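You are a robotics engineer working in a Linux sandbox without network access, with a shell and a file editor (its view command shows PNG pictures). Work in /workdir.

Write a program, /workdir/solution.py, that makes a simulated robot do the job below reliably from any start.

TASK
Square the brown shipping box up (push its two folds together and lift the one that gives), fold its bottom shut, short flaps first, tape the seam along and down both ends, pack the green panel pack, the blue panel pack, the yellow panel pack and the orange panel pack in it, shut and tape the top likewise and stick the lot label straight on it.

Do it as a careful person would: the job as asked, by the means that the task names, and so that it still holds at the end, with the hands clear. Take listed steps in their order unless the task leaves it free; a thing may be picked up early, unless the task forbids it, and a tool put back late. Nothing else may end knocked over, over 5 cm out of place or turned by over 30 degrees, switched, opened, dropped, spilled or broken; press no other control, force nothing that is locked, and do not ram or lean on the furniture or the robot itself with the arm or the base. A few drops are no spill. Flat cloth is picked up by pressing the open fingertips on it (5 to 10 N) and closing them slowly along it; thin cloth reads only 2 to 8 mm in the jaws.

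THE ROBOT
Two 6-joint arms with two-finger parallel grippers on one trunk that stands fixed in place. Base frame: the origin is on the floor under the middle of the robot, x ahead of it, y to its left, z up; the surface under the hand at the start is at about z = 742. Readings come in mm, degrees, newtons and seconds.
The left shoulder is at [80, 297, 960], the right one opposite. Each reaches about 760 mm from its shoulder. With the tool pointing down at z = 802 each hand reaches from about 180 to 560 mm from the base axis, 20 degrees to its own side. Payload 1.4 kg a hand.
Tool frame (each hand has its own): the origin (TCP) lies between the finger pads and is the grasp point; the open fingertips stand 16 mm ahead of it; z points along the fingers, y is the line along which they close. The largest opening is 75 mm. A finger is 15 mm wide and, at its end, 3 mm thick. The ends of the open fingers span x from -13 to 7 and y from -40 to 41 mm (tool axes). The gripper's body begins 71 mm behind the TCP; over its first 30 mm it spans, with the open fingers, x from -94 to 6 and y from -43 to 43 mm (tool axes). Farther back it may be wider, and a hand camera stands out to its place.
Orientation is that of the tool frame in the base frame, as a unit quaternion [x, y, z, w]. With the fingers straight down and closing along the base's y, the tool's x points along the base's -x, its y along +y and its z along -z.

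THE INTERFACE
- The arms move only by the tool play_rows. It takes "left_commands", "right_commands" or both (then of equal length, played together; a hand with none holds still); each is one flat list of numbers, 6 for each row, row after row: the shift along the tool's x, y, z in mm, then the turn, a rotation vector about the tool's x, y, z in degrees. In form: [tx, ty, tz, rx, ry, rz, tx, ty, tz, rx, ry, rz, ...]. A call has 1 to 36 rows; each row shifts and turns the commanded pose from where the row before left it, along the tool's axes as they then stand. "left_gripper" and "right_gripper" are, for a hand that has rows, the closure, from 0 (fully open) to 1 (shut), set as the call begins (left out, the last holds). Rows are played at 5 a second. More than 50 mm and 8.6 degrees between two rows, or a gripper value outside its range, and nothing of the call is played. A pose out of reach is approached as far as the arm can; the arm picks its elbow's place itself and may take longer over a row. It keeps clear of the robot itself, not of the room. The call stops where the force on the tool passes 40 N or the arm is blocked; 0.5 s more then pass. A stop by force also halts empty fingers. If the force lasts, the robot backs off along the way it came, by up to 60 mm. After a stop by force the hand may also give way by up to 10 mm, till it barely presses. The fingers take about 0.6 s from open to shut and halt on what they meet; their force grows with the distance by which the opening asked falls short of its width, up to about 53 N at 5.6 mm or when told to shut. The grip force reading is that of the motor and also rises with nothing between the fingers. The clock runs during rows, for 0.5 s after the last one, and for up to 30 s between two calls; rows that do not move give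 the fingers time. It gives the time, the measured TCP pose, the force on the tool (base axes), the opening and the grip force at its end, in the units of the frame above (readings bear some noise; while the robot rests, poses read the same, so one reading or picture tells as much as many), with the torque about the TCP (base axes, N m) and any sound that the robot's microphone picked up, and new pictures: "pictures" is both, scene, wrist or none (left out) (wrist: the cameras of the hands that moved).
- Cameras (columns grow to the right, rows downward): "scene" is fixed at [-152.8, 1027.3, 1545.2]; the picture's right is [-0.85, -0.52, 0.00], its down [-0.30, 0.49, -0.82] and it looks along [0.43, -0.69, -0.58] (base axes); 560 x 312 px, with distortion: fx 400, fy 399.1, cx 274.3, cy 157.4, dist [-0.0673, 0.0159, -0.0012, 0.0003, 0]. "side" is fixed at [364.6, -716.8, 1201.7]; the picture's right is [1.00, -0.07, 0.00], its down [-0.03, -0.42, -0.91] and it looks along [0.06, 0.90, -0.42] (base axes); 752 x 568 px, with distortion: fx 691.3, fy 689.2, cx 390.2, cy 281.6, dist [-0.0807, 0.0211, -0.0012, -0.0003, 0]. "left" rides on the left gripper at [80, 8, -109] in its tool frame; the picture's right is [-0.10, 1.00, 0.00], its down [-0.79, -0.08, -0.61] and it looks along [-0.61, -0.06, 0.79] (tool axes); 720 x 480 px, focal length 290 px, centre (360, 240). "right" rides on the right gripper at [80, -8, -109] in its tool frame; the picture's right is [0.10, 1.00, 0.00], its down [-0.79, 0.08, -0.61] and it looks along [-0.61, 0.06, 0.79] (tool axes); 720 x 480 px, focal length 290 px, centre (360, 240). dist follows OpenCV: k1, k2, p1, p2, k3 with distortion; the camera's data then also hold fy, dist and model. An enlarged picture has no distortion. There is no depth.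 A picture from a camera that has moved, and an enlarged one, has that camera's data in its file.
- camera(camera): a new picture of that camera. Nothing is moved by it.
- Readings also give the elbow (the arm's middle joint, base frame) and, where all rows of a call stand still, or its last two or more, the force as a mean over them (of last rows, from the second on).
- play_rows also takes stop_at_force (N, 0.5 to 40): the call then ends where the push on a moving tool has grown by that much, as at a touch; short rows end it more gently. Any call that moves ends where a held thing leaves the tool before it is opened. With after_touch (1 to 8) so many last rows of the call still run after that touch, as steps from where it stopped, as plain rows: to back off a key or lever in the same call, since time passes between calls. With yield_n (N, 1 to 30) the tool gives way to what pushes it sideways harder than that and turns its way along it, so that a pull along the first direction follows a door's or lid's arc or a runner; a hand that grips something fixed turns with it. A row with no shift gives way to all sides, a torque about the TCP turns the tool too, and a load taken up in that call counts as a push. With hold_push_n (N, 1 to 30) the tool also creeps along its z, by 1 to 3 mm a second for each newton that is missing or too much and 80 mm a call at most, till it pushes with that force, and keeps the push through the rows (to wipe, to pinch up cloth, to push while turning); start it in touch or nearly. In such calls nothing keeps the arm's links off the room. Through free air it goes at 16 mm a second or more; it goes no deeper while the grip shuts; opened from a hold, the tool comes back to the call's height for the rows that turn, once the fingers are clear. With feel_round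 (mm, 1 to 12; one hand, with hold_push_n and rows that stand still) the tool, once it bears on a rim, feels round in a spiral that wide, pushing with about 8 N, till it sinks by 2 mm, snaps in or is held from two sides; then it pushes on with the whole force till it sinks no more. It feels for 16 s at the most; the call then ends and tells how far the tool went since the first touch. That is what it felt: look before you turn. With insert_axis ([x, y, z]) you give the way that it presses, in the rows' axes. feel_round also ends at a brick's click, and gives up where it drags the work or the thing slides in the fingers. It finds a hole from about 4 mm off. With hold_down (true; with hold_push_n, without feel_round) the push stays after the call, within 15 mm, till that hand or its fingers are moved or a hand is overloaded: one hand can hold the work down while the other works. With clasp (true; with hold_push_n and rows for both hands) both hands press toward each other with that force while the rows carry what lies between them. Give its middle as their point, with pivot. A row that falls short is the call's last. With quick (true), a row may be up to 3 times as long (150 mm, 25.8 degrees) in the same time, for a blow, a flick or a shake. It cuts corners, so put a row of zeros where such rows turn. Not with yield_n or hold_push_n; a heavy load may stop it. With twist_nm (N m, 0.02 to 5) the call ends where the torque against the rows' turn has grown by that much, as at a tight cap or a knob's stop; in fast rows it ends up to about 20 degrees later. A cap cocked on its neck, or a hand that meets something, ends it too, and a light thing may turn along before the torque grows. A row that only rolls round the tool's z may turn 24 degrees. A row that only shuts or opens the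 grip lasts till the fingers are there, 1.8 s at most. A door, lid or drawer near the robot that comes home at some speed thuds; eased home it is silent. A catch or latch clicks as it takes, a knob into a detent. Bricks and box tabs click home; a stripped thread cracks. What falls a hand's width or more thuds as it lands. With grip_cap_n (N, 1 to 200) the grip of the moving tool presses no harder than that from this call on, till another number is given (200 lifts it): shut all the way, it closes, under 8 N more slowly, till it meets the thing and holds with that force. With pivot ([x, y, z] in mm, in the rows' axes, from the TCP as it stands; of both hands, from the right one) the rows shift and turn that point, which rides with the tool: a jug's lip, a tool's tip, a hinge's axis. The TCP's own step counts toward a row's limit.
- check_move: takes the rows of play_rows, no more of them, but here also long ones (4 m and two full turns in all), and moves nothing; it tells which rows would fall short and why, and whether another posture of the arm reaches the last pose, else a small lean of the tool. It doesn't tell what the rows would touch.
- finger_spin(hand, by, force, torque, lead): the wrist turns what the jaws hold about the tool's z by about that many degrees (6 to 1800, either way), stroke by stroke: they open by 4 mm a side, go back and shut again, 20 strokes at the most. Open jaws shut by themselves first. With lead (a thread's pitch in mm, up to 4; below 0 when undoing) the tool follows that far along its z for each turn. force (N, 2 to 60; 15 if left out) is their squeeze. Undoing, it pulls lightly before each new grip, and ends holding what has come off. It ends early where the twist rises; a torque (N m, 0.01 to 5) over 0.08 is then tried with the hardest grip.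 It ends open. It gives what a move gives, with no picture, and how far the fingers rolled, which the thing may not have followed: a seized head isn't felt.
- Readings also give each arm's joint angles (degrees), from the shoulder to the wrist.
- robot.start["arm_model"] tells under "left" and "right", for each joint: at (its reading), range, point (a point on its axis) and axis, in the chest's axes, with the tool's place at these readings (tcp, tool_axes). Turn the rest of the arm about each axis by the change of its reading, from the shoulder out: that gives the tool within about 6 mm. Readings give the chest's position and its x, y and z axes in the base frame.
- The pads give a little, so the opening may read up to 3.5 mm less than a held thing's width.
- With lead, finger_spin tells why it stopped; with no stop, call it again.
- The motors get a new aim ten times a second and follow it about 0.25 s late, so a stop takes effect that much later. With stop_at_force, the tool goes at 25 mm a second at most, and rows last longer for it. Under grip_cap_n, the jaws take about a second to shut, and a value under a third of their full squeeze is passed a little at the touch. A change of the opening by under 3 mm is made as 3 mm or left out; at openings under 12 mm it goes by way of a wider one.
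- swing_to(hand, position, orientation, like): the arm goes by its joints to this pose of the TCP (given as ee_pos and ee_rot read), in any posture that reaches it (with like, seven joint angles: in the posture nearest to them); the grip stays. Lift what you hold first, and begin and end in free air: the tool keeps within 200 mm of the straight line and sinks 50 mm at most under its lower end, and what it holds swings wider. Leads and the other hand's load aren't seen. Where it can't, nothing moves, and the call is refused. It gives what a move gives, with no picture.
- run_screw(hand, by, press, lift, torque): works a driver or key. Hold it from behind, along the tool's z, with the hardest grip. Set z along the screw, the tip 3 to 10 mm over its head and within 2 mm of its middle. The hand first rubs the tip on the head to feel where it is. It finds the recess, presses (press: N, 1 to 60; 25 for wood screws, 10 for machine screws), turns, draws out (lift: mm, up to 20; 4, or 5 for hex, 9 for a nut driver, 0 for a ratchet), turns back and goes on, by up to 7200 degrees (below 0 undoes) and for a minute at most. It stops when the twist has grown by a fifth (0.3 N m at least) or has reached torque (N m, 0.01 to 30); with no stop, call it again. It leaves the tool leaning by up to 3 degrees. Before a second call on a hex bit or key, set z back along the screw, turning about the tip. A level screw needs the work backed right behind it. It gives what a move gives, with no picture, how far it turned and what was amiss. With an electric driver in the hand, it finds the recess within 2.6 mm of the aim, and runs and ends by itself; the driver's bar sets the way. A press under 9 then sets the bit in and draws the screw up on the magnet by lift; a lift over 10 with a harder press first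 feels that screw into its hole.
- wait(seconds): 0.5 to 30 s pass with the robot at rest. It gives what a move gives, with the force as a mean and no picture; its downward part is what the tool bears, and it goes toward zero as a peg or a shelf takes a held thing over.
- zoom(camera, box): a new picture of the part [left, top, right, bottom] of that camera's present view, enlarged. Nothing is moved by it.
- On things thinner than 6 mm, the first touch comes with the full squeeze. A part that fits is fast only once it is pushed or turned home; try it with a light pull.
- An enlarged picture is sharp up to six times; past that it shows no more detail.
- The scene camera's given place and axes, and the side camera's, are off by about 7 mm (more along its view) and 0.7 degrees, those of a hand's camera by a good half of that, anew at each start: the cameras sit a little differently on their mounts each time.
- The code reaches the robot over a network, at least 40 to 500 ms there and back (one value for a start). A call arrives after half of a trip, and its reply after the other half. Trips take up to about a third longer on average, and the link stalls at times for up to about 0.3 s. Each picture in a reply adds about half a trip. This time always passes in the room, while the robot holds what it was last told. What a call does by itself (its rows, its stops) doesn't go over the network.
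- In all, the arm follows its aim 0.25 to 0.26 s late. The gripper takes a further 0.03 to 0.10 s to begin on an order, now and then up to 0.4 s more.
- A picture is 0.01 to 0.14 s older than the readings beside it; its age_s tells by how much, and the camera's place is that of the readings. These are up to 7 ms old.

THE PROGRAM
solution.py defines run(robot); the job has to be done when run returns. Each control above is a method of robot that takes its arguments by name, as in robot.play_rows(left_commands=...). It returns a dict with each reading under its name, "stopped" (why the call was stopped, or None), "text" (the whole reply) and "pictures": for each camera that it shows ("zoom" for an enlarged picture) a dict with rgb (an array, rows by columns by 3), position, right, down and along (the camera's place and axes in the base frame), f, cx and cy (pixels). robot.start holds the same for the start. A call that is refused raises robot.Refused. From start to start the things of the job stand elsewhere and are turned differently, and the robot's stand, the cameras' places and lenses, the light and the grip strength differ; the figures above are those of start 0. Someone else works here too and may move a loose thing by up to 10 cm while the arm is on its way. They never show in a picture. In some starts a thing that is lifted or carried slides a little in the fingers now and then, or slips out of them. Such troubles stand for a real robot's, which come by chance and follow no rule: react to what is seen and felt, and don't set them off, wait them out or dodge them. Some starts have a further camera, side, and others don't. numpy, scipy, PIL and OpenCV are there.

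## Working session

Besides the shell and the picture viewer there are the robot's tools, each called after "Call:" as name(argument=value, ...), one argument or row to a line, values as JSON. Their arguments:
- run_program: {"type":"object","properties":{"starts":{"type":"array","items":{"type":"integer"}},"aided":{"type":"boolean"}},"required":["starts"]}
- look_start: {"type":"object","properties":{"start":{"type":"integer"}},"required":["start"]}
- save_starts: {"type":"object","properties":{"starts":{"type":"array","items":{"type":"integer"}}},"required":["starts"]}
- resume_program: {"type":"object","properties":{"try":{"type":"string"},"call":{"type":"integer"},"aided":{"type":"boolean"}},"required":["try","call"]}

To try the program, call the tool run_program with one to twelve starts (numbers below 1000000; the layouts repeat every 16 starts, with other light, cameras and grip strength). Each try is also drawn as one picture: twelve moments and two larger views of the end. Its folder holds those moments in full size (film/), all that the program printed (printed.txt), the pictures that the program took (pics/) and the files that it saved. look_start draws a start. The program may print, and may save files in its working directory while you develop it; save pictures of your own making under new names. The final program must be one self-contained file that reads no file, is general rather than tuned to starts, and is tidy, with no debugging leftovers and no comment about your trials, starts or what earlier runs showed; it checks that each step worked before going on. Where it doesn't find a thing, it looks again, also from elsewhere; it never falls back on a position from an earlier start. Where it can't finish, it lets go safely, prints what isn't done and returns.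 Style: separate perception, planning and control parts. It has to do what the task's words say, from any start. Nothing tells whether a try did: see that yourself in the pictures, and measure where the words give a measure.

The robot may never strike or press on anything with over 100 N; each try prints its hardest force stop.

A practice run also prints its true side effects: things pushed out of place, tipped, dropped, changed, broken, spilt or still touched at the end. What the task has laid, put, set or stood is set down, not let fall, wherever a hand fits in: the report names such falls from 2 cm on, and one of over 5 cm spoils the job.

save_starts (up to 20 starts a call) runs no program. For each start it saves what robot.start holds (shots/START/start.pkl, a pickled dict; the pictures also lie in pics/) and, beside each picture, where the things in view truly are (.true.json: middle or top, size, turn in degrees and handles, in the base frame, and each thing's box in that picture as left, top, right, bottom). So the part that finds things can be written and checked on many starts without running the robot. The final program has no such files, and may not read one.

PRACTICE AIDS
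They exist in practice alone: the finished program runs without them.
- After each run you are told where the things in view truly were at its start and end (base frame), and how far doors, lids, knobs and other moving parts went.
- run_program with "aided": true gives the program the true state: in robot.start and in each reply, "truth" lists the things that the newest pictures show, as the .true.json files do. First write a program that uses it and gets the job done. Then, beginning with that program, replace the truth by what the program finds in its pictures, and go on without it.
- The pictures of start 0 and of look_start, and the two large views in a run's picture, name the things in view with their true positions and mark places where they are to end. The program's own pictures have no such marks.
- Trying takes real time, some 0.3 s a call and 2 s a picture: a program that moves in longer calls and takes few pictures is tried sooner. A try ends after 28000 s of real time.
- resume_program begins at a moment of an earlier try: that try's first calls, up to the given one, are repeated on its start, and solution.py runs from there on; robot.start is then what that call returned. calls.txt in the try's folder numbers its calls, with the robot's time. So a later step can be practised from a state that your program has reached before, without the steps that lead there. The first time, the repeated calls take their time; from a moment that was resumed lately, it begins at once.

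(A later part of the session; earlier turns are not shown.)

```bash
cd /workdir && ls && wc -l src/*.py
```

```text
build.py
dev
old
pics
runs
shots
solution.py
src
start0
tools
view
   131 src/10_geometry.py
   109 src/20_arm.py
   126 src/25_things.py
    88 src/30_view.py
   192 src/40_calibration.py
   126 src/45_fitting.py
   135 src/47_scene.py
   290 src/55_strokes.py
   113 src/60_clearance.py
   293 src/65_planner.py
   190 src/70_control.py
   185 src/80_worker.py
   447 src/90_job.py
  2425 total
```

```bash
cd /workdir && cat src/90_job.py
```

```text
# ======================================================================================
# Control: the job
# ======================================================================================


class Job(Worker):
    """The steps of the job; each one looks before it acts and checks what it has done."""

    def __init__(self, robot):
        super().__init__(robot)
        self.spot = self.room = self.gun_home = None
        self.packed = []

    def steps(self):
        return [('look the table over', self.survey), ('square the box up', self.square), ('stand it bottom up', self.stand_up),
                ('fold the bottom shut', self.fold_bottom), ('tape the bottom', self.tape), ('turn the box upright', self.flip),
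                *[('pack the %s panel pack' % colour, partial(self.pack, colour)) for colour in PACK_COLOURS],
                ('fold the top shut', self.fold_top), ('tape the top', self.tape), ('put the tape gun back', self.return_gun),
                ('stick the lot label on', self.label), ('take the hands clear', self.finish)]

    # ---- getting ready

    def calibrate(self):
        """Measures both arms' errors by viewing the still scene from many postures; gives the scene's points."""
        rig, postures = self.rig, np.array(CALIBRATION_POSTURES, float)
        for hand in sorted(HANDS, key=lambda hand: -SIDE[hand] * rig.tool(hand).p[1]):
            rig.arms[hand].errors[:] = 0
            rig.travel(hand, rig.arms[hand].forward(postures[0]), self.scene.blocks(), WIDEST)
        views = []
        for posture in postures:
            rig.sweep({hand: [posture] for hand in HANDS})
            views += rig.look(*HANDS)
        points, sound = calibrate_arms(rig.arms, views)
        if not sound:
            raise Setback('the arms could not be calibrated')
        return points

    def survey(self):
        self.scene.fixed = FURNITURE + [find_card(self.calibrate()), NOT_YET_SEEN[1]]
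        views = self.look_around()
        for name in self.scene:
            self.find(name, views)
        error = height_error(self.scene, views)
        for arm in self.rig.arms.values():
            arm.errors[8] -= error
        for view in views:
            view.place()
        for name in self.scene:
            self.note(name, views)
        self.scene.fixed, self.scene.table = self.scene.fixed[:-1], find_table(views)
        self.spot, self.room = self.plan.work_spot()
        self.gun_home = self.scene['tape gun'].pose

    def hand_for(self, colour):
        return 'left' if self.locate(colour).pose.p[1] > self.spot.p[1] else 'right'

    def take_pack(self, hand, colour, tilts):
        self.take(hand, colour, lambda thing: need(*self.plan.pack_grip(thing, hand, tilts), 'grip the %s' % title(colour), -10))

    def move_pack(self, colour, room):
        """Sets a pack down out of the way, where it is easy to pick up."""
        hand = self.hand_for(colour)
        self.take_pack(hand, colour, (0, 12, -12, 25, -25, 40, -40))
        load = self.rig.loads[hand]
        grips = [load.grip, Pose(load.grip.p, axes(-EZ, load.grip.R[:, 0] * EX))]
        self.set_down(hand, self.plan.parking(load.thing, hand, grips, room, range(0, 360, 45)))

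    def make_room(self, room):
        for name in self.plan.in_the_way(room):
            self.persist(self.turn_gun if name == 'tape gun' else partial(self.move_pack, name), np.vstack([room, self.room]))

    # ---- squaring the box up

    def square(self):
        """Opens the flat box and works its corners till they stay square."""
        box = self.see_box(sleeve(self.scene['box'].joints[0]))
        for height in (-1, -2.3, .2, -1.6, -.4, -3, -1, -2, 0):
            box, shift = self.lay_sleeve_out(box)
            if box.joints[0] < 5:
                self.part_folds(box.pose, height)
                box = self.see_box(sleeve(12))
            else:
                self.raise_fold(box.pose, box.joints[0], shift)
                box = self.see_box(sleeve(88), box.pose @ Pose(EX * shift))
            if box.joints[0] > 82:
                return
        raise Failure('the box does not open')

    def lay_sleeve_out(self, box):
        """Draws the flat box to where both hands reach its folds, and clears the room round it."""
        for may_drag in (True, True, False):
            goal, shift, room = self.plan.squaring_plan(box.pose, self.spot, may_drag and box.joints[0] < 5)
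            self.make_room(room)
            if goal is box.pose:
                return box, shift
            self.perform([Motion(hand, dragging_path(box.pose, goal, hand)) for hand in HANDS], 7)
            box = self.see_box(pose=goal)

    def part_folds(self, flat, height):
        """Pushes the folds together, harder and harder, and lifts the right one; that takes a push right on its crease."""
        rig = self.rig
        for hand, step in fold_pinch(flat, 2, 0, 12).items():
            self.go(hand, step.moved(EZ * 30), 0)
        self.confirm_box()
        height += self.feel_height(flat)

        def pinch(*how):
            left, right = fold_pinch(flat, *how).values()
            return {'left': [left], 'right': [right.moved(EZ * height)]}

        def closing():
            return sum(rig.overshoot(hand) for hand in HANDS)
        rig.follow(pinch(2, 0, 12), step=7)
        rig.settle('right', .7)
        for force in (1, 5):
            rig.follow(pinch(2, force), step=4)
        slack = closing()
        for force in (8, 11, 14, 17, 20) if slack < 18 else ():
            rig.follow(pinch(30, force), step=4)
            if closing() > np.clip(slack, -4, 8) - 7:
                rig.follow(together([fold_raising(flat, angle, fold_lift) for angle in (50, 62)]), step=7)
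                break
        rig.follow(together([fold_pinch(flat, 30, 2), fold_pinch(flat, 12, 0, 12)]), step=8)
        rig.follow({hand: [rig.target(hand).moved(EZ * 40)] for hand in HANDS})

    def feel_height(self, flat):
        """How much higher than expected the right fingertip finds the flat box's top."""
        rig = self.rig
        top = [fold_lift(flat @ Pose((-165, 0, 4.5 + above)), 2, -EZ * force) for above, force in ((20, 0), (0, 0), (0, 4))]
        rig.move('right', top[0])
        rig.move('right', *top[1:], step=6, rest=1)
        error = np.clip(-rig.overshoot('right'), -6, 6)
        rig.move('right', top[0], fold_pinch(flat, 2, 0, 12)['right'].moved(EZ * 25))
        return error

    def raise_fold(self, flat, angle, shift):
        """Raises the right fold and bends the corners past square, so that they spring back to it."""
        strokes = squaring_strokes(flat, shift, angle)
        for hand, opening in zip(HANDS, (0, HOOK_OPENING)):
            self.go(hand, strokes['ready'][hand][0], opening)
        self.confirm_box()
        for name, stroke in strokes.items():
            self.rig.follow(stroke, step=14 if name == 'leave' else 8, rest=4 * (name == 'bend'))

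    def stand_up(self):
        tube = self.see_box()
        if self.plan.both(self.plan.roll, tube.pose, self.spot, *MOVABLE)[1] < 0:
            goal = self.plan.rolling_start(tube.pose, self.spot)
            self.move_box(self.plan.align, goal, 'turn the sleeve')
            self.see_box(pose=goal)
        self.move_box(self.plan.roll, self.spot, 'stand the box up')
        self.see_box(standing_box(UPTURNED_RIM), at_height(self.spot, UPTURNED_RIM))

    def move_box(self, way, goal, what):
        motions = need(*self.plan.both(way, self.scene['box'].pose, goal, *MOVABLE), what, -6)
        self.make_room(np.vstack([self.plan.swept(motions), self.room]))
        self.perform(motions)

    def turn_box(self, yaw, tolerance):
        """Turns the standing box on the spot with a fingertip at each of two opposite corners."""
        for _ in range(ATTEMPTS):
            box = self.scene['box'].pose
            if abs(wrap(yaw - box.yaw)) < tolerance:
                return
            across = level((yaw + box.yaw) / 2 + 90)
            goal = flat_pose(box.p + across * np.clip((self.spot.p - box.p) @ across, -15, 15), yaw)
            motions, score = self.plan.both(self.plan.spin, box, goal)
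            if score < 8:
                motions, score = max((motions, score), self.plan.both(self.plan.spin, box, flat_pose(box.p, yaw), ends=True),
                                     key=lambda plan: plan[1])
            self.perform(need(motions, score, 'turn the box'))
            self.see_box(pose=goal)

    def box_on_spot(self):
        """Looks at the standing box, and slides it back to the work spot if it has strayed."""
        box = self.see_box()
        if at_height(self.spot, box.z).gap(box.pose)[0] > 45:
            self.turn_box(facing_robot(*box.pose.p[:2]).yaw, 8)
            self.move_box(self.plan.shove, self.spot, 'slide the box back')
            box = self.see_box(pose=at_height(self.spot, box.z))
        return box

    def flip(self):
        self.turn_box(facing_robot(*self.see_box().pose.p[:2]).yaw, 4)
        self.move_box(self.plan.flip, self.spot, 'turn the box over')
        box = self.see_box(standing_box(UPRIGHT_RIM), at_height(self.spot, UPRIGHT_RIM)).pose
        if (tape_contrasts(at_height(box, UPTURNED_RIM), self.rig.look(*HANDS))[:9] > 2 * TAPE_CONTRAST).all():
            self.scene.put(standing_box(UPTURNED_RIM, 90, 90), at_height(box, UPTURNED_RIM))
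            raise Setback('the box has not turned over')

    # ---- folding flaps

    def crease(self, box, hands, start, top):
        """Bends short flaps far down into the box, so that they spring back to about level."""
        rig = self.rig
        rig.follow({hand: [short_flap(box, hand, a, force=np.clip((a - start) / 5, 0, 4.5) if start < 90 else 4.5)
                           for a in [*range(start, top, 10), top]] for hand in hands}, step=10, rest=3)
        rig.follow({hand: [short_flap(box, hand, a) for a in range(top - 10, 55, -10)]
                    + [short_flap(box, hand, 55, 60), short_flap(box, hand, 10, 100)] for hand in hands}, step=14)

    def fold_long(self, box, hands):
        """Folds long flaps down, the near one ahead, pressing as hard as each crease asks; tells whether they went."""
        rig, at = self.rig, partial(long_flap, box.pose)
        angles = {hand: box.joints[4 if hand == 'left' else 3] for hand in hands}
        forces = dict.fromkeys(hands, 5.5)
        for hand in hands:
            self.go(hand, at(hand, angles[hand] - 10, 0, 95), FLAP_OPENING[hand])
        rig.follow({hand: [at(hand, angles[hand] - 10)] for hand in hands}, step=10)
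        for _ in range(20):
            limits = {'left': angles.get('right', 90) / 1.3 if angles.get('right', 90) < 80 else 90, 'right': angles.get('left', 90) * 1.3}
            aims = {hand: min(angles[hand] + 13, limits[hand] + 13, 90) for hand in hands}
            rig.follow({hand: [at(hand, aims[hand], forces[hand])] for hand in hands}, step=8)
            for hand in hands:
                lag = -rig.overshoot(hand)
                angles[hand], forces[hand] = aims[hand] - lag, forces[hand] + lag / 7
            if max(angles[hand] - aims[hand] for hand in hands) > 30 or max(forces.values()) > 13:
                break
            if min(angles.values()) > 75:
                rig.follow({hand: [at(hand, 90, forces[hand] + 1)] for hand in hands}, step=8, rest=2)
                return True
        rig.follow({hand: [at(hand, min(aims[hand], 45), radius=80), at(hand, 0, radius=110)] for hand in hands}, step=12)
        return False

    def let_flaps_go(self, box):
        self.rig.follow({hand: [long_flap(box, hand, a, max(0, a - 48) / 7) for a in range(90, 29, -10)]
                         + [long_flap(box, hand, 30, 0, 95, 70)] for hand in HANDS}, step=10)
        if self.see_box(standing_box(box.p[2], 80, 48)).joints[3:].min() < 35:
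            raise Setback('a long flap has not stayed folded')

    def fold_bottom(self):
        box = self.box_on_spot()
        if box.joints[3:].max() < 20:
            for hand in HANDS:
                self.go(hand, short_flap(box.pose, hand, -30, 55), 0)
            self.confirm_box()
            self.crease(box.pose, HANDS, -10, 166)
            box = self.see_box(standing_box(UPTURNED_RIM, 85, 0))
        if not self.fold_long(box, HANDS):
            raise Setback('the long flaps are blocked')
        self.let_flaps_go(box.pose)

    def fold_top(self):
        """The packs leave room to crease the right short flap only; the left one is held down till a long flap covers it."""
        rig, box = self.rig, self.box_on_spot()
        at = {'left': partial(short_flap, box.pose, 'left', aside=28), 'right': partial(short_flap, box.pose, 'right')}
        short_first = box.joints[3:].max() < 20
        if short_first:
            for hand in HANDS:
                self.go(hand, at[hand](-30, 55), 0)
            self.confirm_box()
            rig.follow({hand: [at[hand](a, force=np.clip(a / 5, 0, 4.5)) for a in range(-10, 91, 10)] for hand in HANDS}, step=10)
            rig.move('left', at['left'](96, 40, 5, 19), at['left'](96, 40, 14, 19), step=8)
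            self.crease(box.pose, ['right'], 100, 166)
            rig.move('left', at['left'](96, 40, 0, 25), at['left'](96, 60, 0, 30), at['left'](96, 60, 19, 30), step=8)
        if not self.fold_long(box, ['right']):
            raise Setback('the near flap is blocked')
        rig.move('right', *[long_flap(box.pose, 'right', 90, force, 38, 17) for force in (8, 19)], step=8)
        if short_first:
            rig.move('left', at['left'](90, 60, 0, 30), at['left'](60, 80, 0, 30), at['left'](10, 110), step=12)
        if not self.fold_long(box, ['left']):
            raise Setback('the far flap is blocked')
        self.let_flaps_go(box.pose)

    # ---- packing

    def pack(self, colour):
        rig, hand = self.rig, self.hand_for(colour)
        if self.plan.pack_grip(self.scene[colour], hand, (0,))[1] < 0:
            self.move_pack(colour, self.room)
        self.take_pack(hand, colour, (0,))
        box = self.see_box().pose
        x, y, layer = PACK_SLOTS[len(self.packed)]
        slot = x, y, MAT_Z + 2 * BOARD + layer * self.packed[-2].bulk[0][0][2] if layer else MAT_Z + 2 * BOARD

        def way_in():
            self.check_load(hand)
            return need(*self.plan.packing(box, hand, rig.loads[hand], slot), 'reach into the box').steps
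        entry, *inside = way_in()
        self.go(hand, entry, then=inside)
        *way, low, standing = way_in()
        rig.move(hand, *way, step=12)
        rig.settle(hand)
        rig.move(hand, low, step=9)
        rig.move(hand, standing, step=4)
        thing, place = rig.loads[hand].thing, rig.tool(hand) @ rig.loads[hand].grip.inv()
        if rig.tool(hand).p[2] - standing.pose.p[2] > 15:
            rig.move(hand, *way[::-1], step=12)
            raise Setback('the %s does not go down' % title(colour))
        self.release(hand, rig.opening(hand) + 9)
        rig.move(hand, *way[::-1], step=15)
        if not shows_pack(*rig.look(hand), thing, place):
            raise Setback('the %s is not seen in the box' % title(colour))
        self.packed.append(self.scene.pop(colour))

    # ---- taping

    def turn_gun(self, room):
        """Lays the gun out of the way, turned so that the wrist can take it in its working grip."""
        self.take('right', 'tape gun', self.plan.carry_grip)
        load = self.check_gun()
        self.set_down('right', self.plan.parking(load.thing, 'right', [load.grip, WORK_GRIP], room, (76, 90, 104, -76, -90, -104)))

    def tape(self):
        self.box_on_spot()
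        self.turn_box(TAPING_YAW, 7)
        gun = self.locate('tape gun')
        if self.plan.gripping(gun, gun.pose, 'right', WORK_GRIP) < 3:
            self.persist(self.turn_gun, self.room)
        self.take('right', 'tape gun', lambda gun: WORK_GRIP)
        self.rig.move('right', (gun.source @ WORK_GRIP).moved(EZ * GUN_LIFT), step=15)
        self.check_gun()
        box = self.see_box().pose
        self.lay_tape(box)
        self.set_down('right', gun.source)
        views = self.watch_box((box.yaw - 10, box.yaw + 140))
        box = self.find('box', views)
        self.face('right', box.pose @ (HALF_LENGTH, 0, -28), box.pose.yaw + 160, 230, 40)
        if box.joints[3:].min() < 78 or (tape_contrasts(box.pose, views + self.rig.look('right')) < TAPE_CONTRAST).any():
            raise Setback('the tape does not run all along the seam and down both ends')

    def check_gun(self):
        if not self.check_load('right'):
            raise Setback('the tape gun has slid in the fingers')
        return self.rig.loads['right']

    def lay_tape(self, box):
        """Rolls tape up the right end, along the seam and down the left end, while the left hand holds the flaps and the box."""
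        rig = self.rig
        steady = need(*self.plan.steadying(box, rig.loads['right']), 'hold the box for taping').steps
        self.go('left', seam_hold(box, 80), WIDEST)
        rig.move('left', seam_hold(box, 45), seam_hold(box, 30, 11), seam_hold(box, 0, 11), step=8, rest=2)
        rig.grip('left', 30)
        self.scene.put(standing_box(box.p[2], 90, 90, 10), box)
        self.go('right', taping_strokes(box, rig.loads['right'].grip)['ready'][0])
        strokes = taping_strokes(box, self.check_gun().grip)
        self.roll_on(strokes['up'])
        self.roll_on(strokes['over'])
        rig.move('left', seam_hold(box), seam_hold(box, 30), step=12)
        self.go('left', steady[0], 0)
        rig.move('left', *steady[1:], step=8)
        rig.move('right', *strokes['along'], step=8)
        self.roll_on(strokes['down'] + strokes['cut'])
        rig.move('left', *steady[1::-1], step=12)
        rig.travel('left', self.rest_pose('left'), self.scene.blocks())
        rig.move('right', *strokes['off'], step=14)

    def roll_on(self, stroke):
        """Presses the roller on where the stroke begins to press, and shifts the rest to where the surface is felt to be."""
        rig = self.rig
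        pressed = next(k for k, step in enumerate(stroke) if step.push.any()) + 2
        rig.move('right', *stroke[:pressed], step=8)
        beyond = rig.overshoot('right')
        if beyond > 20:
            raise Setback('the roller finds nothing to press on')
        felt = unit(stroke[pressed].push) * np.clip(beyond, -5, 8)
        rig.move('right', *[step.moved(felt) for step in stroke[pressed:]], step=8)

    def return_gun(self):
        if moved_much(self.gun_home, self.locate('tape gun').pose, 15, 8):
            self.take('right', 'tape gun', lambda gun: self.plan.carry_grip(gun, self.gun_home))
            self.check_gun()
            if moved_much(self.gun_home, self.set_down('right', self.gun_home).pose, 25, 12):
                raise Setback('the tape gun does not lie where it lay')

    # ---- labelling

    def label(self):
        rig, box = self.rig, self.see_box().pose
        if not rig.loads['left']:
            self.peel_label(box)
        place, pitch = need(*self.plan.label_place(box, rig.loads['left'].grip), 'lay the label on')
        over, *lowering = label_lowering(place, pitch)
        self.square_label(over)
        self.press_label_on(place, [pose @ rig.loads['left'].grip for pose in lowering])
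        views = self.watch_box()
        stuck = fit_shape(self.scene['lot label'].shape, views, place)
        if not stuck.sound() or abs(wrap(stuck.pose.yaw - self.find('box', views).pose.yaw, 90)) > 8:
            raise Failure('the label does not lie straight on the box')

    def peel_label(self, box):
        rig, where = self.rig, self.scene['lot label'].pose.p
        self.face('left', where, heading(outward('left', where)), 230, 62)
        label = self.find('lot label', rig.look('left'))
        bearing, way, tilt = need(*self.plan.label_pinch(label, box), 'take the label')
        ready, pinch, *off = peeling_path(label.pose, label_grip(bearing, way, tilt))
        self.go('left', ready, LABEL_OPENING)
        rig.settle('left')
        rig.move('left', pinch, step=8)
        rig.settle('left')
        rig.grip('left', 0)
        rig.move('left', *off, step=6)
        rig.loads['left'] = Load(label, label_grip(bearing, way))

    def square_label(self, over):
        """Brings the label to this pose over its place, as the right camera sees it from above."""
        rig, label = self.rig, self.scene['lot label']
        self.go('left', over @ rig.loads['left'].grip)
        self.face('right', over.p, over.yaw - 130, 220, 72)
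        for _ in range(2):
            grip = rig.loads['left'].grip
            twist = label_twist(label, rig.look('right'), rig.tool('left') @ grip.inv())
            rig.loads['left'] = twist and Load(label, twist.inv() @ grip)
            if not twist:
                raise Setback('the label is not in the fingers')
            rig.move('left', over @ rig.loads['left'].grip, step=8)
            rig.settle('left')

    def press_label_on(self, place, lowering):
        rig, laid = self.rig, lowering[-1]
        rig.move('left', *lowering, step=5)
        rig.loads['left'] = None
        R = need(*self.plan.dabbing(place, rig.spheres('left')), 'press the label on', -15)
        first = label_dab(place, R, 25)
        self.go('right', first[0], 0)
        rig.move('right', *first[1:4], step=8)
        rig.grip('left', 8)
        rig.move('left', backed(laid, 15), step=4)
        rig.move('left', backed(laid, 45), backed(laid, 60, 36), step=10)
        self.go('left', self.rest_pose('left'))
        rig.move('right', *first[4:], *label_dab(place, R, 0), *label_dab(place, R, -30), step=8)

    def finish(self):
        for hand in HANDS:
            self.go(hand, self.rest_pose(hand))

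    def give_up(self):
        """Sets down what the hands hold and takes them out of the way."""
        self.recover()
        if self.rig.loads['left']:
            self.go('left', (self.scene['lot label'].pose @ self.rig.loads['left'].grip).moved(EZ * 15))
            self.release('left', LABEL_OPENING)
        self.finish()


def run(robot):
    job = Job(robot)
    steps = job.steps()
    try:
        while steps:
            job.persist(steps[0][1])
            steps.pop(0)
    except Failure as failure:
        print('Stopped because %s. Not done: %s.' % (failure, '; '.join(name for name, _ in steps)))
        try:
            job.persist(job.give_up)
        except Failure as failure:
            print('The hands could not be cleared because %s.' % failure)
```

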